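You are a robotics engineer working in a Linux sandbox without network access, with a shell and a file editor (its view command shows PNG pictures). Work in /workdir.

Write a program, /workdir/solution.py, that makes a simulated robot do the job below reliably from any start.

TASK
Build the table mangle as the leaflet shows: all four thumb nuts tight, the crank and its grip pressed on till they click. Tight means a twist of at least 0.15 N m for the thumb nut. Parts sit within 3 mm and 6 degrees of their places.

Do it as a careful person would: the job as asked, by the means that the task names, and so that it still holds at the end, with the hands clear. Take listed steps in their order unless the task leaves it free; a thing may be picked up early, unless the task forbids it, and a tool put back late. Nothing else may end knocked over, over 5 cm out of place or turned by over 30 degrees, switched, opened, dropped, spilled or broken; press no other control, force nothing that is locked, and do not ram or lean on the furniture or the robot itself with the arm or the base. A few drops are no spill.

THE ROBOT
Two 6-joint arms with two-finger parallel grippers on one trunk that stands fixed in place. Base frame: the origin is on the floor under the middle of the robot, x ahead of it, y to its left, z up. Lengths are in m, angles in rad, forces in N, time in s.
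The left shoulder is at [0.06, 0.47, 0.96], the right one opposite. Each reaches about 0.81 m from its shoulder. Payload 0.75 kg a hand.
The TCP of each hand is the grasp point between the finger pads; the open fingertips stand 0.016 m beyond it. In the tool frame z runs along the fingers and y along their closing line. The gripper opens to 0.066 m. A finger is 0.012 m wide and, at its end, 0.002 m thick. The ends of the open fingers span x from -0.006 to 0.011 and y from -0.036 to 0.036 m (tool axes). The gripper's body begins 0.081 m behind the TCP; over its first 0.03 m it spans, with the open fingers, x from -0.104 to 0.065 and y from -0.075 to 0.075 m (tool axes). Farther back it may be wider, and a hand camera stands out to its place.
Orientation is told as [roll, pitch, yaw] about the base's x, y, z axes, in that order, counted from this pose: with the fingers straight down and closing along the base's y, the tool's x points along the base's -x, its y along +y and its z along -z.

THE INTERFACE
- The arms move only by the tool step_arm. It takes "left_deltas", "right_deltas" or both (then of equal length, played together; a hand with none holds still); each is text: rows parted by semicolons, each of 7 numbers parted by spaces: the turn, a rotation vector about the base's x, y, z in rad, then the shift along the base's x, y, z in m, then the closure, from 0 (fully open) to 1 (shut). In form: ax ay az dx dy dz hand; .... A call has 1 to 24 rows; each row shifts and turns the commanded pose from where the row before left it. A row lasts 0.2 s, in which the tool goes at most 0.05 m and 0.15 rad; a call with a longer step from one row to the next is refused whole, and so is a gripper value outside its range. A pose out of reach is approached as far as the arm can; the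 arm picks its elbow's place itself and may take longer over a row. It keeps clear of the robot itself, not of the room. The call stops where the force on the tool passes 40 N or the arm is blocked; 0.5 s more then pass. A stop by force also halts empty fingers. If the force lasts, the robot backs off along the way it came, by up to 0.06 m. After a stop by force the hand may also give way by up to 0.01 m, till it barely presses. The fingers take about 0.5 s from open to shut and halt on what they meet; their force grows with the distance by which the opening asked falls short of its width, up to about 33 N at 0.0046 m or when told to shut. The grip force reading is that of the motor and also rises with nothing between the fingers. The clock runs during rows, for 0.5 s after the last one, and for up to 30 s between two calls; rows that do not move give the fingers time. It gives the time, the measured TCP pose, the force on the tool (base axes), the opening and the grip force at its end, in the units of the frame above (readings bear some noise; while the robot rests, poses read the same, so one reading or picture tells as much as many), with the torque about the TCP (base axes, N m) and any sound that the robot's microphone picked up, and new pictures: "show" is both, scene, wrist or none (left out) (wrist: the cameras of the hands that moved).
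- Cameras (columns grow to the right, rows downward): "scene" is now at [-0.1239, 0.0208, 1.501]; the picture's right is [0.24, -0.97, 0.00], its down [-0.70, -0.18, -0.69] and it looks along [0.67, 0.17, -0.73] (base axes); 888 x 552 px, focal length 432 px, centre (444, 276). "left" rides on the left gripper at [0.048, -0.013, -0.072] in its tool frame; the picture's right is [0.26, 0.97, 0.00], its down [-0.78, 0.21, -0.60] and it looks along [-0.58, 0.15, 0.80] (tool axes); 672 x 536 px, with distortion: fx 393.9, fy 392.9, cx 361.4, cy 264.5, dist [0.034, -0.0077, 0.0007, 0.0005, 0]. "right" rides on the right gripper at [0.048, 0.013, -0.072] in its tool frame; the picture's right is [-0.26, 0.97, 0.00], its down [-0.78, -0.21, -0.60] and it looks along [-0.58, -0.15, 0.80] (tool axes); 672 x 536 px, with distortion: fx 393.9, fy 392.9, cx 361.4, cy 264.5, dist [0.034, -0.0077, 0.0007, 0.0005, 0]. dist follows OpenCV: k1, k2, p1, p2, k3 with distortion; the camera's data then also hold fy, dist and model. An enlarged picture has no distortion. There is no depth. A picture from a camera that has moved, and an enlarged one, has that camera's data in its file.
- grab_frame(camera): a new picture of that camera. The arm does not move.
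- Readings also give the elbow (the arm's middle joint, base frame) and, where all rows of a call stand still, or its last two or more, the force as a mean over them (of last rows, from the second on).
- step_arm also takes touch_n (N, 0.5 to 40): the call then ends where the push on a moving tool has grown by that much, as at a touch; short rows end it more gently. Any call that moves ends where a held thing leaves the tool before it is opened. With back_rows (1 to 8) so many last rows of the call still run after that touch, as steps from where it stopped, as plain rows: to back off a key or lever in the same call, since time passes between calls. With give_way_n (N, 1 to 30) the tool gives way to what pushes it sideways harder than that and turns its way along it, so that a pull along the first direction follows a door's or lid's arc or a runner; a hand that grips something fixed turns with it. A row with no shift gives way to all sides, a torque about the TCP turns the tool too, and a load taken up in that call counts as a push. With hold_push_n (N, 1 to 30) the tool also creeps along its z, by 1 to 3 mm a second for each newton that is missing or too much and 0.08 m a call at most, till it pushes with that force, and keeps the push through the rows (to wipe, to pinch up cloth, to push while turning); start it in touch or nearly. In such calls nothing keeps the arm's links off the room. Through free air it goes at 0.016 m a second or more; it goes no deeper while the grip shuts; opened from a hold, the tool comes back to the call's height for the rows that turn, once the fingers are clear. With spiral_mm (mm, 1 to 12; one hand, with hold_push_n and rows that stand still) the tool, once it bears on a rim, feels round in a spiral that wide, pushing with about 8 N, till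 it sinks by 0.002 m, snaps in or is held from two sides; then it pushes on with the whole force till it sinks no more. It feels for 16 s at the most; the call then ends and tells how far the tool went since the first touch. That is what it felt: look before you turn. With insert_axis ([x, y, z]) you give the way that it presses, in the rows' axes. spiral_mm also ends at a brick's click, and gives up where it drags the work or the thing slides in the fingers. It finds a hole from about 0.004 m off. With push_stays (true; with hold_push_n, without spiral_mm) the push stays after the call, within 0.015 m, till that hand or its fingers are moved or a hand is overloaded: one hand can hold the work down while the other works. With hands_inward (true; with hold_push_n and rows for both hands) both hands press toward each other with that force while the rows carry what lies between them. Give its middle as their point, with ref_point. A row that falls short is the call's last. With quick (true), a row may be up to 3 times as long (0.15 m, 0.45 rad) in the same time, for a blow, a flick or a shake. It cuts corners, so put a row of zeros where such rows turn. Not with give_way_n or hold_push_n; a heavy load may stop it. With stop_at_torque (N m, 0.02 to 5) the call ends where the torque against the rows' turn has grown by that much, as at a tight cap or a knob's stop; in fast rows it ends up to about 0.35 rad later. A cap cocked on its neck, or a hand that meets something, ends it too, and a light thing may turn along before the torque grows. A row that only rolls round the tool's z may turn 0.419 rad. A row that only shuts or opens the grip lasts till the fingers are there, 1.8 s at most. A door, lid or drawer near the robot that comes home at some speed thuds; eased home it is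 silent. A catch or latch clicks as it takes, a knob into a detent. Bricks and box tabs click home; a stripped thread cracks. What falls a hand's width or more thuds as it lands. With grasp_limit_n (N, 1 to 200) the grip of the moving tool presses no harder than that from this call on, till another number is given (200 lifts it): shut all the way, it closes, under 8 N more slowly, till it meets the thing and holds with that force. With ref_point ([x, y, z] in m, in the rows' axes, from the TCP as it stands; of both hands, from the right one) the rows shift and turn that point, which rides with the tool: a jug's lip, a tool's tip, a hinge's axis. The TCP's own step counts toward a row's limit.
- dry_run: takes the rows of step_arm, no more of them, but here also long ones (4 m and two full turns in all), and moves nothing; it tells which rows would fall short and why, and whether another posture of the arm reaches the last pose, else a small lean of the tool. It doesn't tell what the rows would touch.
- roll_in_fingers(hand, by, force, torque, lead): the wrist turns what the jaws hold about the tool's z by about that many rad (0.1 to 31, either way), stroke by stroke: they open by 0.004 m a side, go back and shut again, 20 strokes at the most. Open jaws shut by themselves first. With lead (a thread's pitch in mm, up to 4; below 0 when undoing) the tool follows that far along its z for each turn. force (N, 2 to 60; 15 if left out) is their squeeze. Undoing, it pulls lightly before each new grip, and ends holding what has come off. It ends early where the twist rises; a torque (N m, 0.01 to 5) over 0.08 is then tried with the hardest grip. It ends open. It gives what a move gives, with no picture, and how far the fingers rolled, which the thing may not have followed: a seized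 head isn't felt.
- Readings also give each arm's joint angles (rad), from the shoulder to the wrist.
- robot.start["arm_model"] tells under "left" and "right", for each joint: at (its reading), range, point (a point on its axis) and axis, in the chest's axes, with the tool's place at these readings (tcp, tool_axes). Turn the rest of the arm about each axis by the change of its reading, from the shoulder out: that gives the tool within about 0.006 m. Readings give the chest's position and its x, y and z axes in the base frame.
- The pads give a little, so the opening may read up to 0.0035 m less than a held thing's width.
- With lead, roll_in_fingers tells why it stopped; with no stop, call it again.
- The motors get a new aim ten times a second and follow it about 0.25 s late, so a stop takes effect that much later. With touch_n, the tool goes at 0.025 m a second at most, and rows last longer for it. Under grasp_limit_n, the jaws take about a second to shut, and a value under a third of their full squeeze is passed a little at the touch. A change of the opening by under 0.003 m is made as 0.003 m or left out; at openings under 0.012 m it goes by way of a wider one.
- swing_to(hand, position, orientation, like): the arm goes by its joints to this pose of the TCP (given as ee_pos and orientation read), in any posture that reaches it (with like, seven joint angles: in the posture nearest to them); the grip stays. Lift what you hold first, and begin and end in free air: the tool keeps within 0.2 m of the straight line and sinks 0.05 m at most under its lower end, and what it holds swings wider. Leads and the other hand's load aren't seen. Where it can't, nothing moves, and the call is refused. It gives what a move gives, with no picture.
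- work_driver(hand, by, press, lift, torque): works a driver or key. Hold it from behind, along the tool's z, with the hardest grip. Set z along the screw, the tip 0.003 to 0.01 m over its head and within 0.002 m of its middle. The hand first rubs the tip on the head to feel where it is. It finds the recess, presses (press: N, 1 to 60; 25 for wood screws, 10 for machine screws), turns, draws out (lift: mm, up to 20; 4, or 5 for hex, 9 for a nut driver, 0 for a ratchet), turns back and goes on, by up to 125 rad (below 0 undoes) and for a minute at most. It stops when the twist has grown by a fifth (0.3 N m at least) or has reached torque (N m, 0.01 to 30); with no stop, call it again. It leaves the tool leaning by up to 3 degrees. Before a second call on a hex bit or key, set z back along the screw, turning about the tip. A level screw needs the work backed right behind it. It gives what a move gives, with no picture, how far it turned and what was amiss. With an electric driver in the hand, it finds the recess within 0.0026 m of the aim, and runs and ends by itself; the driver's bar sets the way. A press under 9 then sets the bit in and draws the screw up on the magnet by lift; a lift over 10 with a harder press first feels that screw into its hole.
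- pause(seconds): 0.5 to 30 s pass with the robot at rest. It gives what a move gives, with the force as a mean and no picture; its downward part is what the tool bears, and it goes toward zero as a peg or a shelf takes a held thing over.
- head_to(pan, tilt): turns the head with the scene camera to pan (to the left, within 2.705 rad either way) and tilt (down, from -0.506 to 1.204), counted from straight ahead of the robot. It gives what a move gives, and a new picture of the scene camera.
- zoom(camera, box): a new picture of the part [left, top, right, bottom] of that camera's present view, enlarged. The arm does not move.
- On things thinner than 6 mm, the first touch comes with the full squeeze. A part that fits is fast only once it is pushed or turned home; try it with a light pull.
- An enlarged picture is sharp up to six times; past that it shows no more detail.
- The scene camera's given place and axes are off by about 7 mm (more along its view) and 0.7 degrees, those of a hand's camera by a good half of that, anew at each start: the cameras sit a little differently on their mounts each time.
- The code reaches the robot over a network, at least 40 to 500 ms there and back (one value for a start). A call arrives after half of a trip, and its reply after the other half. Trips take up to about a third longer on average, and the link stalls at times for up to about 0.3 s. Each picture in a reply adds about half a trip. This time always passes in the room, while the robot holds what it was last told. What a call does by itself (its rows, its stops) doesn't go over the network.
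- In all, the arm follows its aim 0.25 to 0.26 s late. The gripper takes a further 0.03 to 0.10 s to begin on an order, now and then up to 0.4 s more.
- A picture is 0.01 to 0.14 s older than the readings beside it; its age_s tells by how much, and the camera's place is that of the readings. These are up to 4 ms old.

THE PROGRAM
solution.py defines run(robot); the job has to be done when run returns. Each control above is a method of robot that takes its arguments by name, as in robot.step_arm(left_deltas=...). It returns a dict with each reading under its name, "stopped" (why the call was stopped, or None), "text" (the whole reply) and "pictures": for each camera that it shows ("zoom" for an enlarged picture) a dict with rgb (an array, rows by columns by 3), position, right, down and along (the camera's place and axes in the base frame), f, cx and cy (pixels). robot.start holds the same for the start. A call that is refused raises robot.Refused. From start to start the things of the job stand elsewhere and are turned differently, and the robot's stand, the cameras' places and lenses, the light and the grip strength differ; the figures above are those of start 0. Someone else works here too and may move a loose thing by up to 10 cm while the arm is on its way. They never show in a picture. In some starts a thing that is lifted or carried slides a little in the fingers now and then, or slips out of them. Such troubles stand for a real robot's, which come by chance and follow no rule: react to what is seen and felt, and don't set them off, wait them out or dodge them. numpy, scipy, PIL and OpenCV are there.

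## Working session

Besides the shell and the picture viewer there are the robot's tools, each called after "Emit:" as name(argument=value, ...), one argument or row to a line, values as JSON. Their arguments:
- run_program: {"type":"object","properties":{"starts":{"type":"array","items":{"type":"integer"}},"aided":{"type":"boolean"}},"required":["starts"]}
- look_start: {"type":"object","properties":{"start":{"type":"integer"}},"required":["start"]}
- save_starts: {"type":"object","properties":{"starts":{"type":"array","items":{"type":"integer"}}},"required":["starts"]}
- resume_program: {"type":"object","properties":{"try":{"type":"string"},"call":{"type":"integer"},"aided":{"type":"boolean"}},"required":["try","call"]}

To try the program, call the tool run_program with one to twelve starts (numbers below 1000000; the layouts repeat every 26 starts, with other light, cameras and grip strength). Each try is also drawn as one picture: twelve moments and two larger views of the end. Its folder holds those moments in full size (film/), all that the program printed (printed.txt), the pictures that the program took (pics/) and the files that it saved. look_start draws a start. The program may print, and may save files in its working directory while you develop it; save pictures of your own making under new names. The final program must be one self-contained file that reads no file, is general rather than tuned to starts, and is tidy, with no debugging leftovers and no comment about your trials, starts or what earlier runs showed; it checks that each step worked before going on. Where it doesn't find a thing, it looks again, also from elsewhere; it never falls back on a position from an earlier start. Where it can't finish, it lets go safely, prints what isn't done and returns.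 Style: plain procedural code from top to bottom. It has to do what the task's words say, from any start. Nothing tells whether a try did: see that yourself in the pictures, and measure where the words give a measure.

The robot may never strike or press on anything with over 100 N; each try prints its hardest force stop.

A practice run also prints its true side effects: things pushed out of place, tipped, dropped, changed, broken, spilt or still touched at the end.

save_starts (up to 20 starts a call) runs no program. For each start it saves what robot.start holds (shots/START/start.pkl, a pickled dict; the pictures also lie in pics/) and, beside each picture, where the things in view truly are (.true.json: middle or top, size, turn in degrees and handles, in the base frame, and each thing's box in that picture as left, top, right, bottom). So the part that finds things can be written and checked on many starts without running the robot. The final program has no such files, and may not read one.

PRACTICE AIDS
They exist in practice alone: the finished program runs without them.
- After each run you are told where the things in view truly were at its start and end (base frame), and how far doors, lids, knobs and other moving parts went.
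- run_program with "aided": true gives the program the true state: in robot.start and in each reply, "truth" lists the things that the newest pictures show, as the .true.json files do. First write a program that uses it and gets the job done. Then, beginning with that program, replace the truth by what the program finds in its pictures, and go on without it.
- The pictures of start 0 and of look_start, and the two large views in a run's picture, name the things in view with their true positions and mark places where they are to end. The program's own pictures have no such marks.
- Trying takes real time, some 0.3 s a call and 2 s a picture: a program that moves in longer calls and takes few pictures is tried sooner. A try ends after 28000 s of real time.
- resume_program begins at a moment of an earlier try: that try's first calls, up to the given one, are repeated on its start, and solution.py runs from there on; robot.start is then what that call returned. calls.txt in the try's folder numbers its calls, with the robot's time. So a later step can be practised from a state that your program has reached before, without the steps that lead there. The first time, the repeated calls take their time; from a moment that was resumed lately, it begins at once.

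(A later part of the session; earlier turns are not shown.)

```bash
cd /workdir && cp -r src src_bak5 && ls && wc -l src/*.py && cat src/50_arm.py
```

```text
an1.py
an10.py
an11.py
an12.py
an2.py
an3.py
an4.py
an5.py
an6.py
an7.py
an8.py
an9.py
ba.pkl
ba.py
build.py
cal1.pkl
cal1.py
chk.py
dev.py
dv.py
e1.py
e2.py
e3.py
e4.py
e5.py
e6.py
ed.py
g1.py
g2.py
g3.py
lay.py
lay2.py
lg.py
lk.py
looks.pkl
mkck.py
mkscenes.py
models_par.py
mont.py
mv.py
obs6.pkl
ov.py
ov1.py
ov2.py
pics
reg.pkl
runs
scenes.pkl
shots
solution.py
src
src_bak1
src_bak2
src_bak3
src_bak4
src_bak5
st.py
start0
t1.py
t2.py
t3.py
t9.py
tri.py
w1.py
w10.py
w11.py
w12.py
w13.py
w14.py
w15.py
w16.py
w17.py
w18.py
w19.py
w2.py
w20.py
w21.py
w22.py
w23.py
w24.py
w25.py
w26.py
w27.py
w28.py
w29.py
w3.py
w30.py
w31.py
w32.py
w33.py
w34.py
w35.py
w36.py
w37.py
w38.py
w39.py
w4.py
w40.py
w41.py
w42.py
w43.py
w44.py
w45.py
w46.py
w47.py
w48.py
w49.py
w5.py
w50.py
w51.py
w52.py
w53.py
w54.py
w55.py
w56.py
w57.py
w58.py
w59.py
w6.py
w60.py
w61.py
w62.py
w63.py
w64.py
w65.py
w66.py
w67.py
w68.py
w69.py
w7.py
w70.py
w71.py
w72.py
w8.py
w80.py
w81.py
w82.py
w9.py
w9p.py
x1.py
x2.py
x3.py
x4.py
x5.py
x6.py
   213 src/10_math.py
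    94 src/20_models.py
    81 src/25_parts.py
   298 src/30_vision.py
   215 src/40_find.py
   312 src/50_arm.py
   153 src/55_look.py
   276 src/60_plan.py
   199 src/70_survey.py
   161 src/80_handle.py
   117 src/83_nuts.py
   162 src/84_crank.py
   363 src/85_mount.py
    24 src/99_run.py
   136 src/devtail.py
    93 src/exp.py
    35 src/explib.py
    33 src/kin0.py
  2965 total


# ---------------------------------------------------------------- the arms
# All poses are in the bench's frame: the base frame, shifted to the middle of the mangle's base.

UPPER_ARM, ARM_BEND, FOREARM, HAND = 0.30585, 0.19595, 0.3, 0.2
JOINT_RANGE = np.array([[-3.0, 3.0], [-1.78, 1.2], [0.25, 3.05], [-2.9, 2.9], [0.02, 2.15], [-2.9, 2.9]])
JOINT_FRICTION = np.array([1.8, 21.5, 5.5, 2, 3.5, 2]) * 1e-3
JOINT_STIFFNESS = np.array([160, 200, 200, 65, 125, 15.0])
JOINT_NOISE = np.array([1.0, 2.2, 2.2, 1.2, 1.5, 1.2]) * 1e-3
FINGERS_DOWN = np.diag([-1.0, 1.0, -1.0])
OPENING = 0.066
TIP = np.array([3.4, 0, 16]) * MM

# The readings are off by a part that is fixed in the bench's frame, a part that is fixed in the
# tool's frame, and a part that wanders as the arm moves. Pictures keep an estimate of all three.
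WANDER = spread(3, 0.7)
FIRST_ERROR = block_diag(spread(11, 2), spread(2.5, 2.7), WANDER)


def new_hand(side, start):
    chest = np.array(start["chest position"])
    hand = {"side": side, "sign": -1 if side == "left" else 1, "shoulder": chest + start["arm_model"][side]["point"][1],
            "error": np.zeros(18), "cov": FIRST_ERROR.copy(), "friction": JOINT_FRICTION.copy(), "way": np.zeros(6),
            "closure": 1 - min(start[side + "_grip_width"] / OPENING, 1), "held": None, "width": start[side + "_grip_width"], "mount score": 0.45}
    hand["q"] = np.array(start[side + "_joint angles"])[[0, 1, 3, 4, 5, 6]]
    hand["aim"], hand["read"] = hand["q"].copy(), told_pose(start, side)
    hand["mount"] = inverse(hand["read"]) @ view_of(start["pictures"][side])["told"]
    return hand


def told_pose(reply, side):
    roll, pitch, yaw = reply[side + "_orientation"]
    return pose(reply[side + "_ee_pos"], turn(yaw * Z) @ turn(pitch * Y) @ turn(roll * X) @ FINGERS_DOWN)


def links(hand, q):
    """The poses of the upper arm, the forearm and the tool, and how each joint moves the tool."""
    s = hand["sign"]
    waist = turn(s * q[0] * Z)
    upper, bent = waist @ turn((q[1] + ARM_BEND) * Y), waist @ turn((q[1] + q[2]) * Y)
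    elbow = hand["shoulder"] + upper[:, 2] * UPPER_ARM
    wrist, rolled = elbow + bent[:, 2] * FOREARM, bent @ turn(s * q[3] * Z)
    R = rolled @ turn(q[4] * Y) @ turn(s * q[5] * Z)
    tcp = wrist + R[:, 2] * HAND
    axes = np.array([s * Z, waist[:, 1], waist[:, 1], s * bent[:, 2], rolled[:, 1], s * R[:, 2]])
    levers = tcp - np.array([hand["shoulder"], hand["shoulder"], elbow, wrist, wrist, wrist])
    return pose(hand["shoulder"], upper), pose(wrist, rolled), pose(tcp, R), np.vstack([np.cross(axes, levers).T, axes.T])


def truly(hand, read):
    """Where the tool truly is when it reads so."""
    fixed, own, wander = hand["error"].reshape(3, 6)
    R = read[:3, :3]
    return pose(read[:3, 3] + fixed[:3] + wander[:3] + R @ own[:3], turn(fixed[3:] + wander[3:]) @ R @ turn(own[3:]))


def tool(hand):
    return truly(hand, hand["read"])


def joints_for(hand, T):
    """The joint angles that truly put the tool at the poses T, and how much of the reach is left."""
    fixed, own, wander = hand["error"].reshape(3, 6)
    R = turn(-fixed[3:] - wander[3:]) @ T[..., :3, :3] @ turn(-own[3:])
    return joints_reading(hand, T[..., :3, 3] - fixed[:3] - wander[:3] - R @ own[:3], R)


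def joints_reading(hand, point, R):
    """The joint angles at which the tool reads so, and how much of the reach is left."""
    wrist = point - HAND * R[..., 2] - hand["shoulder"]
    distance, heading = np.linalg.norm(wrist, axis=-1), np.arctan2(wrist[..., 1], wrist[..., 0])
    bend = np.arccos(np.clip((distance ** 2 - UPPER_ARM ** 2 - FOREARM ** 2) / (2 * UPPER_ARM * FOREARM), -1, 1))
    lean = np.arccos(wrist[..., 2] / distance) - np.arctan2(FOREARM * np.sin(bend), UPPER_ARM + FOREARM * np.cos(bend))
    ch, sh, cp, sp = np.cos(heading), np.sin(heading), np.cos(lean + bend), np.sin(lean + bend)
    M = np.stack([np.stack(row, axis=-1) for row in ((cp * ch, cp * sh, -sp), (-sh, ch, 0 * ch), (sp * ch, sp * sh, cp))], axis=-2) @ R
    s = hand["sign"]
    q = np.stack([s * heading, lean - ARM_BEND, bend + ARM_BEND, s * np.arctan2(M[..., 1, 2], M[..., 0, 2]),
                  np.arccos(np.clip(M[..., 2, 2], -1, 1)), s * np.arctan2(M[..., 2, 1], -M[..., 2, 0])], axis=-1)
    return q, UPPER_ARM + FOREARM - distance


def reachable(hand, T):
    """The joint angles for one pose, or None."""
    q, left = joints_for(hand, T)
    return q if left > MM and np.all((q > JOINT_RANGE[:, 0]) & (q < JOINT_RANGE[:, 1])) else None


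def error_map(hand):
    R = hand["read"][:3, :3]
    return np.hstack([np.eye(6), block_diag(R, R), np.eye(6)])


def rig_of(hand):
    return {"pivot": tool(hand)[:3, 3], "cov": error_map(hand) @ hand["cov"] @ error_map(hand).T}


def learn_error(hand, step, cov):
    """Takes in that a picture found the tool this step from where it was thought to be."""
    before, H = rig_of(hand)["cov"], error_map(hand)
    gain = hand["cov"] @ H.T @ np.linalg.inv(before)
    wanted = nudge(step, tool(hand)[:3, 3]) @ tool(hand)
    for _ in range(2):
        hand["error"] += gain @ step_of(wanted @ inverse(tool(hand)), tool(hand)[:3, 3])
    hand["cov"] -= gain @ (before - cov) @ gain.T
    hand["cov"][12:, 12:] += spread(0.25, 0.08)
    carry_along(hand)


def carry_along(hand):
    thing = hand["held"]
    if thing:
        T = tool(hand) @ hand["grasp"]
        R = block_diag(*[T[:3, :3] @ thing["pose"][:3, :3].T] * 2)
        thing.update(pose=T, cov=R @ thing["cov"] @ R.T)


def take_readings(cell, reply):
    """Notes the sounds and the arms' readings. The joint angles are rounded; the tool's position refines them."""
    cell["sounds"] += str(reply.get("heard", ""))
    for side, hand in cell["hands"].items():
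        if side + "_ee_pos" in reply:
            q = np.array(reply[side + "_joint angles"])[[0, 1, 3, 4, 5, 6]]
            _, _, read, J = links(hand, q)
            finer = np.array(reply[side + "_ee_pos"]) - cell["origin"] - read[:3, 3]
            q = q + J[:3].T @ np.linalg.solve(J[:3] @ J[:3].T + 0.12 * np.eye(3), finer)
            read = links(hand, q)[2]
            kept = np.exp(-norm((q - hand["q"]) * [1, 1, 1, 0.5, 0.5, 0.3]) / 1.2)
            fade = np.r_[np.ones(12), np.full(6, kept)]
            hand["error"] *= fade
            hand["cov"] = hand["cov"] * np.outer(fade, fade)
            hand["cov"][12:, 12:] += (1 - kept ** 2) * WANDER
            hand.update(q=q, read=read, width=reply[side + "_grip_width"], wrench=np.r_[reply[side + "_contact_force"], reply[side + "_wrist_torque"]])
            carry_along(hand)
    return reply


def bodies(hand, q=None, width=None, T=None):
    """The arm's parts as things, the fingers first."""
    q, width = hand["q"] if q is None else q, hand["width"] if width is None else width
    upper, forearm, read, _ = links(hand, q)
    T = truly(hand, read) if T is None else T
    fix = T @ inverse(read)
    return [thing_at("left finger", T @ pose(Y * width / 2), rides=True), thing_at("right finger", T @ pose(-Y * width / 2), rides=True),
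            thing_at("palm", T, rides=True), thing_at("wrist", T, rides=True),
            thing_at("forearm", fix @ forearm, rides=True), thing_at("upper arm", upper)]


def sag_of(hand, q):
    """How far the joints come to rest beyond their command, by the arm's own weight."""
    return np.array([0, 0.053 * norm((links(hand, q)[1][:3, 3] - hand["shoulder"])[:2]), 0.005, 0, 0, 0])


def steps_between(hand, a, b, pace):
    """The turns and shifts of the command that take the arm from one posture to another, each short enough for a row."""
    for count in range(1 + int(np.abs(b - a).sum() / 0.4 / pace), 400):
        poses = [links(hand, q - sag_of(hand, q))[2] for q in np.linspace(a, b, count + 1)]
        steps = [np.r_[turn_vector(B[:3, :3] @ A[:3, :3].T), B[:3, 3] - A[:3, 3]] for A, B in zip(poses, poses[1:])]
        if all(norm(step[:3]) < 0.14 * pace and norm(step[3:]) < 0.044 * pace for step in steps):
            break
    return steps


def send(cell, hand, aims, closures=None, **options):
    """Plays one row for each aim (joint angles), or several rows where the step is too long for one."""
    rows = []
    for aim, closure in zip(aims, closures or [hand["closure"]] * len(aims)):
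        rows += [" ".join("%.7f" % v for v in (*step, closure)) for step in steps_between(hand, hand["aim"], aim, 3.1 if options.get("quick") else 1.0)]
        hand["aim"], hand["closure"] = aim.copy(), closure
    return play(cell, hand, rows, **options)


def play(cell, hand, rows, **options):
    """Plays rows in as few calls as it takes. A stop sets the command on the tool, so it is then raised by the sag again."""
    calls = -(-len(rows) // 24)
    for k in range(calls):
        part = rows[k * len(rows) // calls:(k + 1) * len(rows) // calls]
        reply = take_readings(cell, cell["robot"].step_arm(**{hand["side"] + "_deltas": "; ".join(part)}, **options))
        if reply["stopped"]:
            hand["aim"] = hand["q"] + sag_of(hand, hand["q"])
            break
    return reply


def friction_of(hand, q):
    """How far each joint trails its aim. The shoulder's friction grows with the load on it."""
    upper, forearm, _, _ = links(hand, q)
    load = 1.15 if hand["held"] and hand["held"]["shape"]["radius"] > 0.07 else 1.0
    return hand["friction"] * np.r_[1, load * (0.25 + 1.5 * norm((forearm - upper)[:2, 3])), 1, 1, 1, 1]


def follow(cell, hand, path, contact=False, again=2):
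    """Takes the joints along a path, one row for each of its points, leading each by its friction.

    In free air, a move that ends far off its mark is made up for.
    """
    start, aims, way = hand["q"], [], np.zeros(6)
    for before, q in zip([start] + list(path), path):
        way = np.where(np.abs(q - before) > 2e-5, np.sign(q - before), way)
        aims.append(q + way * friction_of(hand, q))
    reply = send(cell, hand, aims + [aims[-1]] * 2 + [path[-1]])
    if reply["stopped"]:
        relax(cell, hand)
    elif not contact:
        short = (path[-1] - hand["q"]) * way
        stuck = (np.abs(hand["q"] - start) < 1e-3) & (short > 1e-3)
        if np.abs(path[-1] - start).max() < 0.25:
            reversed_ = way * hand["way"] < 0
            hand["friction"] = np.clip(hand["friction"] + 0.08 * reversed_ * np.clip(short, -0.012, 0.012), 0.6 * JOINT_FRICTION, 1.8 * JOINT_FRICTION)
        hand["aim"] = np.where(way != 0, hand["q"] - way * stuck * 0.15 * hand["friction"], hand["aim"])
        hand["way"] = np.where(way != 0, way, hand["way"])
        if again and norm(links(hand, path[-1])[2][:3, 3] - hand["read"][:3, 3]) > 14 * MM:
            return follow(cell, hand, np.linspace(hand["q"], path[-1], 4)[1:], again=again - 1)
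    return reply


def relax(cell, hand):
    """Takes back what the aim lies beyond the tool."""
    return send(cell, hand, [hand["q"].copy()])


def trace(cell, hand, poses, **options):
    """Moves the tool through the poses, as far as it reaches."""
    offset, path = hand["q"] - joints_for(hand, tool(hand))[0], []
    for T in poses:
        q = reachable(hand, T)
        if q is None:
            break
        path.append(q + offset)
    return follow(cell, hand, path, **options) if path else None


def glide(cell, hand, goal, pace=8 * MM, pivot=None, **options):
    """Moves the tool to a goal so that the pivot, by default the tool's own point, goes along a straight line."""
    T = tool(hand)
    pivot = T[:3, 3] if pivot is None else pivot
    step = step_of(goal @ inverse(T), pivot)
    count = 1 + int(max(norm(step[:3]), norm(step[3:]) * 0.1) / pace)
    return trace(cell, hand, [nudge(step * k / count, pivot) @ T for k in range(1, count + 1)], **options)


def misfit(hand, goal, point, lever, loose):
    """The weights and the weighted step from the tool to a goal. Along loose a miss matters less."""
    T = tool(hand)
    arm = carry(T, point) - T[:3, 3]
    weights = block_diag(np.eye(3) - 0.7 * np.outer(loose, loose), np.diag(np.ones(3) * lever))
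    weights[:3, 3:] = weights[:3, :3] @ np.cross(np.eye(3), arm).T
    return weights, weights @ step_of(goal @ inverse(T), T[:3, 3])


def correct(cell, hand, goal, point=TIP, lever=0.03, loose=Z):
    """One small move toward a goal, by just those joints whose moving gains more than it scatters."""
    weights, miss = misfit(hand, goal, point, lever, loose)
    J, best = weights @ links(hand, hand["q"])[3], (miss @ miss, None)
    for chosen in range(1, 64):
        moving = np.array([chosen >> k & 1 for k in range(6)], bool)
        change = np.zeros(6)
        change[moving] = np.linalg.solve(J[:, moving].T @ J[:, moving] + 2e-4 * np.eye(moving.sum()), J[:, moving].T @ miss)
        cost = np.sum((miss - J @ change) ** 2) + np.sum((J * JOINT_NOISE)[:, moving] ** 2) * 0.6 + 2e-4 * change @ change
        if cost < best[0]:
            best = (cost, change)
    if best[1] is not None:
        hand["aim"] = np.where(best[1] != 0, hand["aim"], hand["q"])
        follow(cell, hand, [hand["q"] + best[1]])
    return best[1] is not None


def settle(cell, hand, goal, tolerance, point=TIP, lever=0.03, loose=Z):
    """Corrects till the readings put the tool within the tolerance of a goal, or it bears on something below."""
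    for _ in range(5):
        if norm(misfit(hand, goal, point, lever, loose)[1]) < tolerance or not correct(cell, hand, goal, point, lever, loose) or hand["wrench"][2] > 18:
            break
    return norm(misfit(hand, goal, point, lever, loose)[1])


def take_lead(cell, hand, way):
    """Leads each joint by most of its friction, in the direction that takes the tool along a way. Gives those directions."""
    lead = np.sign(np.linalg.solve(links(hand, hand["q"])[3], np.r_[way, 0, 0, 0]))
    send(cell, hand, [hand["q"] + 0.8 * lead * friction_of(hand, hand["q"])])
    return lead


def creep(cell, hand, lead, advance, goal, point):
    """One short step that also draws a point of the tool toward the line through a goal. Gives how far ahead it aimed.

    No joint turns back, so each keeps its lead and follows closely.
    """
    way = unit(advance)
    weights, miss = misfit(hand, goal, point, 0.03, way)
    aside = miss[:3] - way * (miss[:3] @ way)
    pace = 1 - 0.9 * ramp(norm(aside), MM, 2.5 * MM)
    wanted = np.r_[pace * weights[:3, :3] @ advance + aside * min(0.5, 1.8 * MM / (norm(aside) + 1e-9)), 0.25 * miss[3:]]
    J = weights @ links(hand, hand["q"])[3]
    change = lead * nnls(np.vstack([J * lead, 0.01 * np.eye(6)]), np.r_[wanted, np.zeros(6)])[0]
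    send(cell, hand, [hand["aim"] + change])
    return np.linalg.solve(weights[:3, :3], J[:3] @ change) @ way


def push(cell, hand, force, point):
    """Aims so far beyond where the tool is that the soft joints put a force on a point. False if the call was stopped."""
    torque = links(hand, hand["q"])[3].T @ np.r_[force, np.cross(point - tool(hand)[:3, 3], force)]
    aim = hand["q"] + torque / JOINT_STIFFNESS + 0.7 * np.clip(torque / JOINT_STIFFNESS / 0.01, -1, 1) * friction_of(hand, hand["q"])
    return not send(cell, hand, [(hand["aim"] + aim) / 2, aim, aim, aim])["stopped"]


def closure_for(width):
    return float(np.clip(1 - width / OPENING, 0, 1))


def set_fingers(cell, hand, width):
    hand["closure"] = closure_for(width)
    return play(cell, hand, ["0 0 0 0 0 0 %.4f" % hand["closure"]])
```

```bash
cd /workdir && cat src/55_look.py && cat w81.py && cat w82.py
```

```text
# ---------------------------------------------------------------- looking

# A hand's camera sees too little of these, so the head looks at them too.
LONG_PARTS = ("drip pan", "drive roller", "top roller", "top bar")
PUSH_FITS = ("crank", "grip")
BASE_DRIFT = spread((0.06, 0.06, 0.002), (0.002, 0.002, 0.02))


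def screens_of(cell, but=None):
    """What can stand in the way of a camera or a hand, apart from the parts and their holders."""
    arms = [dict(body, rides=False) for hand in cell["hands"].values() if hand is not but for body in bodies(hand)]
    return [thing_at("table", np.eye(4)), thing_at("leaflet", np.eye(4)), thing_at("platform", pose(cell["chest"] - cell["origin"]))] + arms


def fixed(things):
    return [{key: value for key, value in thing.items() if key != "cov"} for thing in things]


def among(thing, things):
    return any(thing is other for other in things)


def without(things, *these):
    return [thing for thing in things if not among(thing, these)]


def widened(item, factor):
    return dict(item, cov=item["cov"] * factor ** 2)


def fixed_fingers(hand):
    return [dict(body, rides=False) for body in bodies(hand, T=tool(hand))[:2]]


def hand_view(cell, hand):
    reply = take_readings(cell, cell["robot"].grab_frame(camera=hand["side"]))
    return dict(view_of(reply["pictures"][hand["side"]]), pose=tool(hand) @ hand["mount"], rides=True)


def scene_view(cell, points, margin=12):
    """An enlarged picture from the head of the space around the points."""
    pixels = project(cell["scene"], points)[0]
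    middle, half = (pixels.max(0) + pixels.min(0)) / 2, (pixels.max(0) - pixels.min(0)) / 2 + margin
    size = np.array(cell["scene"]["size"])
    half = size * np.clip((half / size).max(), 1 / 12, 0.5)
    middle = np.clip(middle, half, size - half)
    reply = take_readings(cell, cell["robot"].zoom(camera="scene", box=[int(round(v)) for v in (*(middle - half), *(middle + half))]))
    view = view_of(reply["pictures"]["zoom"])
    return dict(view, pose=cell["scene"]["fix"] @ view["told"])


def calibrate_mount(cell, hand):
    """Finds from the fingers' outlines how the camera truly sits on the hand. Edges within the dark fingers are hidden for the search."""
    view = dict(hand_view(cell, hand), pose=hand["mount"])
    fingers = [dict(body, rides=False) for body in bodies(hand, T=np.eye(4))[:2]]
    rig, light = {"pivot": hand["mount"][:3, 3], "cov": spread(4.5, 0.4)}, view["rgb"].max(2, keepdims=True)
    outlines = dict(view, rgb=np.maximum(light, np.uint8(0.55 * np.median(light[silhouette(view, fingers) == 0]))).repeat(3, 2), smooth={})
    for seen in (view, outlines):
        fit = match([view], fingers, (), rig, (4, 4), search(seen, fingers, (), rig, count=6)["steps"])
        if fit["score"] > hand["mount score"]:
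            hand.update({"mount": fit["views"][0]["pose"], "mount score": fit["score"]})


def slip_of(hand, shift, angle):
    """The covariance of the held part's step when it slides (mm) and pivots (degrees) between the pads."""
    R = tool(hand)[:3, :3]
    lever = np.eye(6)
    lever[:3, 3:] = np.cross(np.eye(3), middle_of(hand["held"]) - carry(tool(hand), TIP)).T
    lever = lever @ block_diag(R, R)
    return lever @ spread(shift * np.array([1, 0.06, 1]), angle * np.array([0.15, 1, 0.15])) @ lever.T


def evidence(fit):
    """How many more edge points of a fit found an edge than would by chance."""
    return fit["counts"].sum() * (fit["score"] - 0.25)


def find_held(view, hand, others):
    """The fit of the held part, searched for more widely where it shows less well than it did."""
    part = hand["held"]
    fit, prior = search(view, [part], others), part
    if fit["score"] < max(0.5, part["best"] - 0.07):
        slipped = dict(part, cov=part["cov"] + slip_of(hand, 8, 8) + 9 * play_of(part) * (part["name"] == "crank"))
        wide = max(scatter(view, [slipped], others), key=merit)
        if wide["score"] > fit["score"] + 0.08 and evidence(wide) > evidence(fit) + 8:
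            fit, prior = wide, slipped
    part["best"] = max(fit["score"], part["best"] - 0.02)
    return fit, prior


def checked_merit(fit, screens):
    """A fit's merit, less what it gets wrong of the wood's border."""
    shown, due, zone = wood_of(fit["views"][0], fit["things"] + [ridden(thing, fit["lift"]) for thing in screens])
    return merit(fit) - 0.1 * cv2.erode((zone & (shown != due)).astype(np.uint8), np.ones((3, 3), np.uint8)).sum() / (fit["counts"].sum() + 100)


def find_hand(view, hand, marks, screens):
    """The fit of the bench in a hand's picture. Parallel edges can mislead, so a wider search may overrule it."""
    rig = rig_of(hand)
    fit = search(view, marks, screens, rig)
    rivals = scatter(view, marks, screens, dict(rig, cov=rig["cov"] + 4 * WANDER), 6)
    least = max(map(merit, [fit] + rivals)) - 0.07
    value, rival = max(((checked_merit(rival, screens), rival) for rival in [fit] + rivals if merit(rival) > least), key=lambda pair: pair[0])
    margin = 0.055 if rig["cov"].diagonal()[:3].sum() > (3.5 * MM) ** 2 else 0.17 if hand["held"] and hand["held"]["name"] == "drip pan" else 0.11
    if value > checked_merit(fit, screens) + max(margin, 12 / (rival["counts"].sum() + 1)):
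        fit = rival
        hand["cov"][12:, 12:] += 4 * WANDER
    for factor in (2, 4):
        if fit["score"] < 0.36:
            wide = search(view, marks, screens, widened(rig, factor), count=6)
            if wide["score"] > fit["score"] + max(0.06, 18 / (wide["counts"].sum() + 1)):
                fit = wide
                hand["cov"][12:, 12:] += rig["cov"] * factor ** 2
    return fit


def look(cell, hand, focus=()):
    """Takes a picture and learns from it where the hand, what it holds and the things near it are.

    The things in focus are searched for one by one. Each thing's "score" and "count" then tell how
    well and how much of it the picture showed. Gives the view, or None if the bench wasn't recognised.
    """
    view, held = hand_view(cell, hand), hand["held"]
    screens = screens_of(cell, hand) + [dict(body, margin=0.6 * MM) for body in bodies(hand, T=tool(hand))[:2]]
    things = [thing for thing in cell["things"] if thing is held or among(thing, focus) or in_view(view, thing)]
    priors, steps, in_hand = list(things), np.zeros((len(things) + 1, 6)), []
    for k, thing in enumerate(things):
        if thing is held:
            fit, priors[k] = find_held(view, hand, screens + without(things, held))
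            steps[k + 1], in_hand = fit["steps"][1], fixed(fit["things"])
    fit = find_hand(view, hand, fixed(without(things, held)), screens + in_hand)
    if fit["score"] < 0.2 and fit["counts"].sum() > 120:
        return None
    steps[0], aligned = fit["steps"][0], dict(fit["views"][0], rides=False)
    for k, thing in enumerate(things):
        if among(thing, focus):
            others = [ridden(t, fit["lift"]) for t in screens + in_hand] + without(things, held, thing)
            steps[k + 1] = search(aligned, [thing], others)["steps"][1]
    watched = [t for t in things if t["name"] in LONG_PARTS and (t is held or among(t, focus) and not t.get("mounted"))
               or t["name"] in PUSH_FITS and (t is held and focus or t.get("mounted") and among(t, focus))][:1]
    views = [view] + [dict(scene_view(cell, carry(t["pose"], t["shape"]["corners"])), screens=bodies(hand, T=tool(hand))[2:]) for t in watched]
    fit = match(views, priors, screens, rig_of(hand), (12, 7, 4) if watched else (7, 4), steps)
    learn_error(hand, fit["steps"][0], fit["covs"][0])
    for k, thing in enumerate(things):
        thing.update(score=fit["scores"][k], count=fit["counts"][k])
        if "cov" in thing and thing["count"] >= 15 and thing["score"] > 0.28:
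            drift = BASE_DRIFT if thing["name"] == "base" else spread(0.15, 0.2 * min(1, 0.03 / thing["shape"]["radius"]))
            thing.update(pose=fit["things"][k]["pose"], cov=fit["covs"][k + 1] + drift)
            if thing is held:
                hand["grasp"] = inverse(tool(hand)) @ thing["pose"]
    return dict(fit["views"][0], rides=False)
from lk import *
import re
D={}
for d in sorted(glob.glob('runs/03[589]_*')+glob.glob('runs/040_*')):
    logs=[]
    for l in open(d+'/log.txt'):
        m=re.search(r'^\s*(\d+)\s+\d+\s+look (\w+) (?:\S+s \[(.*?)\] \[(.*?)\]|LOST)',l)
        if m: logs.append(m)
    L=sorted(glob.glob(d+'/lk/*.pkl')); rows={'left':[],'right':[]}
    if len(L)!=len(logs): print(d,len(L),len(logs)); continue
    for f,m in zip(L,logs):
        if m.group(3) is None: continue
        s=dload(f); h=s['hand']; T=tool(h)
        st=np.r_[np.array(m.group(3).split(),float)*1e-3,np.array(m.group(4).split(),float)*np.pi/180]
        rows[h['side']].append(dict(call=int(m.group(1)),q=h['q'],T=nudge(st,T[:3,3])@T,st=st,hand={'sign':h['sign'],'shoulder':h['shoulder']},held=h['held'] and h['held']['name']))
    D[d[5:]]=rows
pickle.dump(D,open('looks.pkl','wb'))
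from dv import *
from scipy.optimize import least_squares
D=pickle.load(open('looks.pkl','rb')); U=np.array([1e3]*3+[57.3]*3)
def model(x,r,joint):
    read=links(r['hand'],r['q']+x[12:18]*joint)[2]; R=read[:3,:3]
    return pose(read[:3,3]+x[:3]+R@x[6:9],turn(x[3:6])@R@turn(x[9:12]))
for run,rows in D.items():
  for side,R in rows.items():
    keep=[r for r,n in zip(R,R[1:]+[None]) if n is None or norm(n['q']-r['q'])>0.25]
    if run=='040_start322' and side=='right': keep=[r for r in keep if not 1320<r['call']<2400]
    if len(keep)<8: continue
    out=''
    for joint in (0,1):
        def res(x): return np.r_[np.concatenate([step_of(r['T']@inverse(model(x,r,joint)),r['T'][:3,3])*U/[2,2,2,.5,.5,.5] for r in keep]),x[:12]*np.tile(U,2)/[8,8,8,2,2,2,2.5,2.5,2.5,2.7,2.7,2.7],x[12:]*57.3/4]
        f=least_squares(res,np.zeros(18),loss='soft_l1',x_scale=.01,max_nfev=12); e=f.fun[:-18].reshape(-1,6)*[2,2,2,.5,.5,.5]
        p=np.linalg.norm(e[:,:3],axis=1); a=np.linalg.norm(e[:,3:],axis=1)
        out+=' | %.1f/%.1f mm %.1f/%.1f deg'%(np.median(p),p.max(),np.median(a),a.max())
    print(run[4:],side[0],len(keep),out,np.round(f.x[12:]*57.3,1),np.round(f.x[:12]*np.tile(U,2)).astype(int))
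```

```bash
cd /workdir && grep -n 'truly\|joints_reading\|\["read"\]\|links(\|\["error"\]\|\["cov"\]\[\|FIRST_ERROR\|WANDER\|joints_for\|hand\["cov"\]\|error_map\|rig_of' src/[1-9]*.py src/devtail.py | grep -v '^src/50_arm'; cat src/60_plan.py
```

```text
src/10_math.py:4:the parts lie, where the hands truly are and how a part sits in the fingers.
src/55_look.py:55:    """Finds from the fingers' outlines how the camera truly sits on the hand. Edges within the dark fingers are hidden for the search."""
src/55_look.py:101:    rig = rig_of(hand)
src/55_look.py:103:    rivals = scatter(view, marks, screens, dict(rig, cov=rig["cov"] + 4 * WANDER), 6)
src/55_look.py:109:        hand["cov"][12:, 12:] += 4 * WANDER
src/55_look.py:115:                hand["cov"][12:, 12:] += rig["cov"] * factor ** 2
src/55_look.py:144:    fit = match(views, priors, screens, rig_of(hand), (12, 7, 4) if watched else (7, 4), steps)
src/60_plan.py:29:    q, left = joints_for(hand, T)
src/60_plan.py:158:        stretched = ramp(joints_for(hand, T[possible])[1], *((0.075, 0.015) if sideways else (0.035, 0.008))) ** 2 * ("turn" in stop)
src/60_plan.py:251:    poses = [links(hand, a + (b - a) * share)[2] for share in np.linspace(0, 1, 9)]
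src/60_plan.py:259:    ends = [(links(hand, q)[2][:3, 3], arm_room(cell, hand, q, obstacles, 0.025)) for q in (hand["q"], goal)]
src/60_plan.py:267:            point = links(hand, q)[2][:3, 3]
src/70_survey.py:49:    """Finds how the head truly stands to the board. The table's edge can pass for the board's, so it starts from many poses."""
src/70_survey.py:64:        hand["shoulder"], hand["read"] = hand["shoulder"] - shift, pose(-shift) @ hand["read"]
src/70_survey.py:182:    """Finds the bench and the parts, and lets both hands learn where they truly are."""
src/80_handle.py:70:        if norm(rig_of(hand)["cov"].diagonal()[:3]) < (9 * MM) ** 2:
src/83_nuts.py:84:            twist = max(twist, (-hand["wrench"][3:] @ hand["read"][:3, 2] - ROLL_FRICTION) / -R[2, 2])
src/85_mount.py:192:        q, left = joints_for(hand, aim_for(cell, hand, step, goal, 0))
src/devtail.py:63:    DEV["moves"].append(dict(c, side=hand["side"], path=np.array(path), end=hand["q"].copy(), contact=contact, call=DEV["calls"], read=hand["read"], held=hand["held"] and hand["held"]["name"]))
src/devtail.py:64:    A, B = links(hand, path[-1])[2], links(hand, hand["q"])[2]
src/devtail.py:65:    if len(path) > 1 or contact: dlog("move", hand["side"][0], len(path), "by", mm(A[:3, 3] - links(hand, c["q"])[2][:3, 3]), "miss", mm(B[:3, 3] - A[:3, 3]), "F", r[hand["side"] + "_contact_force"], "C" * contact)
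src/devtail.py:82:wrap("orbit", None, lambda r, c, t, cell, hand, *a: dlog("orbit tw %.2f w %.1f" % (-hand["wrench"][3:] @ hand["read"][:3, 2], hand["width"] * 1000), np.round(hand["wrench"][:3])))


# ---------------------------------------------------------------- planning

HOVER = 45 * MM
NEVER = 1e4
RELAY_COST = 6.0
LEAST_ROOM = 0.6 * MM
GRASPS, CLEAR = {}, {}


def grasps_of(name):
    """All grasps of a kind of part: the tool's poses in the part's frame, their widths and costs."""
    if name not in GRASPS:
        rows = []
        for centre, line, width, depth, cost in KINDS[name]["pinches"]:
            for y in (line, -line):
                x = unit(np.cross(y, Z if abs(y[2]) < 0.9 else Y))
                for spin in spins(Y, 36):
                    R = np.column_stack([x, y, np.cross(x, y)]) @ spin
                    if name not in ("drive roller", "top roller") or R[2, 2] < -0.7:
                        rows.append((pose(np.array(centre) * MM + R @ (depth * MM * Z - TIP), R), width * MM, cost))
        GRASPS[name] = [np.array(column) for column in zip(*rows)]
    return GRASPS[name]


def posture_cost(hand, T, floor):
    """How awkward the poses T are for an arm; NEVER where it can't reach or dips under the floor."""
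    q, left = joints_for(hand, T)
    margin = np.minimum(q - JOINT_RANGE[:, 0] - [0, 0, 0, 0, 0.1, 0], JOINT_RANGE[:, 1] - q)
    corners = np.vstack([SHAPES["palm"]["corners"], SHAPES["wrist"]["corners"]])
    lowest = T[..., 2, 3] + (T[..., 2, :3] @ corners.T).min(-1)
    tight = (ramp(margin, np.array([0, 0, 0, 0.8, 0.45, 0.5]) + 1e-6, 0) ** 2).sum(-1)
    cost = 2 * tight + 4 * ramp(left, 0.045, 0.008) ** 2 + 0.6 * np.arccos(np.clip(-T[..., 2, 2], -1, 1)) ** 2 \
        + 0.04 * (q[..., 3] ** 2 + q[..., 5] ** 2)
    return np.where((left > 0.008) & (margin.min(-1) > 0.04) & (lowest > floor + 3 * MM), cost, NEVER)


def room_at(hand, T, width, obstacles, limit=5 * MM):
    """How much room the hand has at a pose. Its body, being less surely placed, counts as nearer."""
    q = reachable(hand, T)
    if q is None:
        return -1.0
    for k, body in enumerate(bodies(hand, q, width, T)[:5]):
        scale = 1 if k < 2 else 2.5
        limit = gap_to(body, obstacles, limit * scale) / scale
        if limit <= 0:
            break
    return limit


def backed(T, distance):
    return T @ pose(-distance * Z)


def opening_for(hand, T, width, obstacles):
    """How wide to open at a grasp, and the room that leaves on the way in or out."""
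    best = (-1.0, width)
    for extra in (14 * MM, 10 * MM, 6.5 * MM):
        room = 5 * MM
        for distance in (0, 10 * MM, 22 * MM, HOVER):
            room = room_at(hand, backed(T, distance), min(width + extra, OPENING), obstacles, room) if room > best[0] else room
        best = max(best, (room, min(width + extra, OPENING)))
        if room > 3.2 * MM:
            break
    return best[1], best[0]


def stop_cost(hand, stop, grasp, width, obstacles, part):
    """What it costs to take or leave a part at a stop, and to move it along the stop's way. Less room will do for one that is already held."""
    T = stop["pose"] @ grasp
    if room_at(hand, T, width + 6.5 * MM, obstacles, MM) < LEAST_ROOM * (1 if part else 0.1):
        return NEVER
    room = opening_for(hand, T, width, obstacles + part)[1]
    for distance in np.linspace(0, stop["travel"], 2 + int(stop["travel"] / (25 * MM)))[1:]:
        room = room_at(hand, pose(stop["way"] * distance) @ T, width, obstacles, room) if room > 0 else room
    return NEVER if room < LEAST_ROOM * (1 if part else 0.1) else 2.5 * ramp(room, 3.2 * MM, MM) ** 2 + 8 * (room < MM)


def free_spots(cell, part, obstacles):
    """A few places on the board with room for a part, where the arms reach well. A frame needs room only for its foot."""
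    radius, spots = 0.04 if part["name"] == "frame" else part["shape"]["radius"], []
    points = np.vstack([carry(t["pose"], t["shape"]["wire"]) for t in obstacles if t["name"] in KINDS or t["name"] in ("holders", "base")])
    grid = np.array([(x, y, 0) for x in np.arange(-0.225, 0.07, 0.01) for y in np.arange(-0.365, 0.37, 0.01)])
    room = cKDTree(points[:, :2]).query(grid[:, :2])[0] - radius
    for thing in obstacles:
        if thing["name"] in ("base", "drip pan"):
            local = carry(inverse(thing["pose"]), grid)[:, :2]
            room[np.all((local > thing["shape"]["low"][:2]) & (local < thing["shape"]["high"][:2]), axis=1)] = -1
    reaches = np.array([np.linalg.norm((grid - hand["shoulder"])[:, :2], axis=1) for hand in cell["hands"].values()])
    inside = np.array([edge_distance(point) for point in grid]) > radius + 6 * MM
    for reach, count in ((reaches.max(0), 3), (reaches[0], 1), (reaches[1], 1)):
        cost = np.where(inside & (room > 6 * MM), 10 * np.maximum(reach, 0.5) + 1.5 * ramp(room, 0.035, 0) ** 2, NEVER)
        for _ in range(count):
            for spot_ in spots:
                cost[np.linalg.norm(grid - spot_, axis=1) < 0.035] = NEVER
            if cost.min() < NEVER:
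                spots.append(grid[cost.argmin()])
    return spots


def lift_for(cell, part):
    """How far a part has to be lifted to come free. Only on the base can it be between guides."""
    lift, others = HOVER, without(cell["things"], part)
    while np.all(np.abs(middle_of(part)[:2]) < [0.06, 0.113]) and gap_to(dict(part, pose=pose((lift - 12 * MM) * Z) @ part["pose"]), others, 3 * MM) < 3 * MM:
        lift += 10 * MM
    return lift


def lowered(name, R, place):
    """The pose of a part, turned by R, that touches the board at a place."""
    T = centred(name, R, place)
    return pose(-Z * carry(T, SHAPES[name]["corners"])[:, 2].min()) @ T


def resting_poses(cell, part, obstacles):
    """Where a part can be put down for a while: where it lay, on the board, in its rack, or the pan across the racked rollers."""
    name, rests = part["name"], [part["lay"]] if "lay" in part and gap_to(dict(part, pose=pose(2 * MM * Z) @ part["lay"]), obstacles, MM) > 0 else []
    racked = [t for t in obstacles if t["name"].endswith("roller") and norm(t["pose"][:3, 3] - KINDS[t["name"]]["homes"][0][:3, 3]) < 8 * MM]
    if name == "drip pan" and len(racked) == 2:
        rests += [spot(-156.2, y, 44, turn(yaw * DEG * Z)) for y in (-25, 0) for yaw in (0, 90, 180, 270)]
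    if name.endswith("roller"):
        return rests + KINDS[name]["homes"]
    turns = spins(Z, 12) if name == "frame" else lying_turns(name, 12)
    return rests + [lowered(name, R, place) for place in free_spots(cell, part, obstacles) for R in turns]


def cheapest_chain(cost, own, rests):
    """The cheapest series of (stop, arm, grasp) from the first stop, by way of rests, to a goal."""
    goals = 1 + rests
    levels = [cost[goals:].min(0)]
    leaving = []
    for _ in range(2 if rests else 0):
        leaving.append((cost[1:goals] + own + levels[-1]).reshape(rests, -1))
        levels.append(np.minimum(levels[0], (cost[1:goals] + RELAY_COST + leaving[-1].min(1)[:, None, None]).min(0)))
    total = cost[0] + own + levels[-1]
    (arm, grasp), stop, chain = np.unravel_index(total.argmin(), total.shape), 0, []
    for level in range(len(levels) - 1, -1, -1):
        chain.append((stop, arm, grasp))
        if levels[level][arm, grasp] >= levels[0][arm, grasp]:
            return total.min(), chain + [(goals + cost[goals:, arm, grasp].argmin(), arm, grasp)]
        rest = (cost[1:goals, arm, grasp] + leaving[level - 1].min(1)).argmin()
        chain.append((1 + rest, arm, grasp))
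        stop, (arm, grasp) = 1 + rest, np.unravel_index(leaving[level - 1][rest].argmin(), total.shape)


def rough_costs(hands, stop, grasps, widths):
    """What each grasp costs each arm at a stop, going only by its reach and the board under the fingers.

    At a seat it also counts that a stretched arm is unsteady, and for a way in from the side where the camera looks.
    """
    T, floor, sideways = stop["pose"] @ grasps, stop.get("floor", 0.0), abs(stop["way"][2]) < 0.5
    tips = T[:, 2, 3] + T[:, 2, :3] @ TIP - np.abs(T[:, 2, 1]) * (widths / 2 + 4 * MM) - np.abs(T[:, 2, 0]) * 4.5 * MM
    possible = (T[:, 2, 2] < 0.15) & (tips > floor) & (widths > stop.get("width", 0))
    cost = np.full((len(hands), len(grasps)), NEVER, np.float32)
    for arm, hand in enumerate(hands):
        blind = ramp(T[possible, :3, :3] @ hand["mount"][:3, 2] @ stop["way"], -0.35, 0.35) * sideways
        stretched = ramp(joints_for(hand, T[possible])[1], *((0.075, 0.015) if sideways else (0.035, 0.008))) ** 2 * ("turn" in stop)
        cost[arm, possible] = stop["cost"] + 3 * blind + 12 * stretched + np.maximum(
            *(posture_cost(hand, pose(stop["way"] * distance) @ T[possible], floor) for distance in (0, stop["travel"])))
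    return cost


def fits_round(name, g):
    """Whether the hand, in the part's grasp number g, stays clear of the part itself."""
    if (name, g) not in CLEAR:
        T, width = grasps_of(name)[0][g], grasps_of(name)[1][g] + 2.4 * MM
        hand = [thing_at("left finger", T @ pose(Y * width / 2)), thing_at("right finger", T @ pose(-Y * width / 2)), thing_at("palm", T)]
        CLEAR[name, g] = gap_to(thing_at(name, np.eye(4)), hand, MM) > 0.3 * MM
    return CLEAR[name, g]


def best_chain(cost, own, rests, extra_cost, limit):
    """The cheapest chain and its cost. Only entries that matter get their extra cost, which is slow to find."""
    checked = np.zeros(cost.shape, bool)
    cost += np.float32(0.15)
    for count in range(3000):
        if count % 50 == 0:
            columns = np.nonzero((cost.min(1) < NEVER / 2).sum(0) > 1)[0]
            table = np.ascontiguousarray(cost[:, :, columns])
        total, chain = cheapest_chain(table, own[columns].astype(np.float32), rests) if len(columns) else (NEVER, [])
        if total > limit:
            break
        unchecked = [(k, arm, column) for k, arm, column in chain if not checked[k, arm, columns[column]]]
        if not unchecked:
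            return total, [(k, arm, columns[column]) for k, arm, column in chain]
        for k, arm, column in sorted(unchecked, key=lambda entry: 0 < entry[0] <= rests):
            entry = (k, arm, columns[column])
            extra = extra_cost(*entry)
            cost[entry] += extra - 0.15
            checked[entry], table[:, :, column] = True, cost[:, :, columns[column]]
            if cost[entry] > NEVER / 2:
                break
    return NEVER, None


def plan(cell, part, goals):
    """How to get a part to one of the goals, putting it down on the way for a new grasp where needed.

    Gives the hand, the grasp and its width for the first stretch, and the goal or the resting pose at
    which that stretch ends. None if there is no way.
    """
    hands, obstacles = list(cell["hands"].values()), without(cell["things"], part) + screens_of(cell)[:3]
    grasps, widths, own = grasps_of(part["name"])
    holder = next((k for k, hand in enumerate(hands) if hand["held"] is part), None)
    if holder is not None:
        grasps, widths, own = np.r_[grasps, [inverse(hands[holder]["grasp"])]], np.r_[widths, hands[holder]["pinch"]], np.r_[own, NEVER]
    known, route = {}, None

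    def extra_cost(k, arm, g):
        if k == 0 and holder is not None:
            return 0.0
        if own[g] < NEVER and not fits_round(part["name"], g):
            cost[:, :, g] = NEVER
            return 0.0
        key = (k == 0, arm, round(widths[g], 4), np.round(stops[k]["pose"] @ grasps[g], 4).tobytes())
        if key not in known:
            known[key] = stop_cost(hands[arm], stops[k], grasps[g], widths[g], obstacles, [dict(part, pose=stops[k]["pose"])] * int(own[g] < NEVER))
        return known[key]

    for with_rests in (False, True):
        rests = resting_poses(cell, part, obstacles) if with_rests else []
        stops = [{"pose": T, "way": Z, "travel": HOVER, "cost": 0.0} for T in [part["pose"]] + rests] + goals
        stops[0]["travel"] = lift_for(cell, part)
        stops[0]["floor"] = -10 * MM if edge_distance(middle_of(part)) < part["shape"]["radius"] + 15 * MM else 0.0
        cost = np.array([rough_costs(hands, stop, grasps, widths) for stop in stops])
        if holder is not None:
            cost[0] = NEVER
            cost[0, holder, -1] = -NEVER
        for grasp, arm in part.get("failed", []):
            cost[0, arm] += 1.0 * (np.abs(grasps - grasp).max((1, 2)) < 0.3) * (holder is None)
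        total, chain = best_chain(cost, own, len(rests), extra_cost, route["cost"] if route else NEVER / 2)
        if chain:
            k, arm, g = chain[1]
            route = {"hand": hands[arm], "grasp": grasps[g], "width": widths[g], "stop": stops[k], "cost": total, "stretches": len(chain) // 2}
        if total < RELAY_COST + 2:
            break
    return route


def arm_room(cell, hand, q, obstacles, limit):
    parts = bodies(hand, q)
    held = [dict(hand["held"], pose=parts[2]["pose"] @ hand["grasp"])] if hand["held"] else []
    for body in held + parts[:5]:
        limit = gap_to(body, obstacles, limit)
    return limit


def joint_line(hand, a, b):
    """Points on the straight line between two postures, one for each row."""
    poses = [links(hand, a + (b - a) * share)[2] for share in np.linspace(0, 1, 9)]
    count = 1 + int(8 * max(max(norm(Q[:3, 3] - P[:3, 3]) / 0.03, norm(turn_vector(Q[:3, :3] @ P[:3, :3].T)) / 0.115) for P, Q in zip(poses, poses[1:])))
    return [a + (b - a) * k / count for k in range(1, count + 1)]


def travel(cell, hand, goal):
    """Takes the arm through free air to a posture, raising it from the shoulder as far as is needed."""
    obstacles = without(cell["things"], hand["held"]) + screens_of(cell, hand)
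    ends = [(links(hand, q)[2][:3, 3], arm_room(cell, hand, q, obstacles, 0.025)) for q in (hand["q"], goal)]
    tucks = [np.array([0, -a, b, 0, 0, 0]) for a, b in ((0, 0), (0.08, 0), (0.18, 0), (0.32, 0.05), (0.5, 0.2), (0.75, 0.4))]
    best = (-np.inf, None)
    for up, down in sorted(((a, b) for a in tucks for b in tucks), key=lambda pair: -1.3 * pair[0][1] - pair[1][1] + abs(pair[0][1] - pair[1][1])):
        corners, path, spare = [hand["q"], hand["q"] + up, goal + down, goal], [], 0.0
        for a, b in zip(corners, corners[1:]):
            path += joint_line(hand, a, b) + [b] * (b is not goal) if norm(b - a) > 1e-9 else []
        for q in path[:-1]:
            point = links(hand, q)[2][:3, 3]
            needed = min([0.022] + [room - 3 * MM + 0.15 * norm(point - end) for end, room in ends])
            spare = min(spare, arm_room(cell, hand, q, obstacles, 0.025) - needed)
            if spare <= best[0]:
                break
        if spare > best[0]:
            best = (spare, path)
        if spare >= 0:
            break
    return not follow(cell, hand, best[1] or [goal])["stopped"]
```

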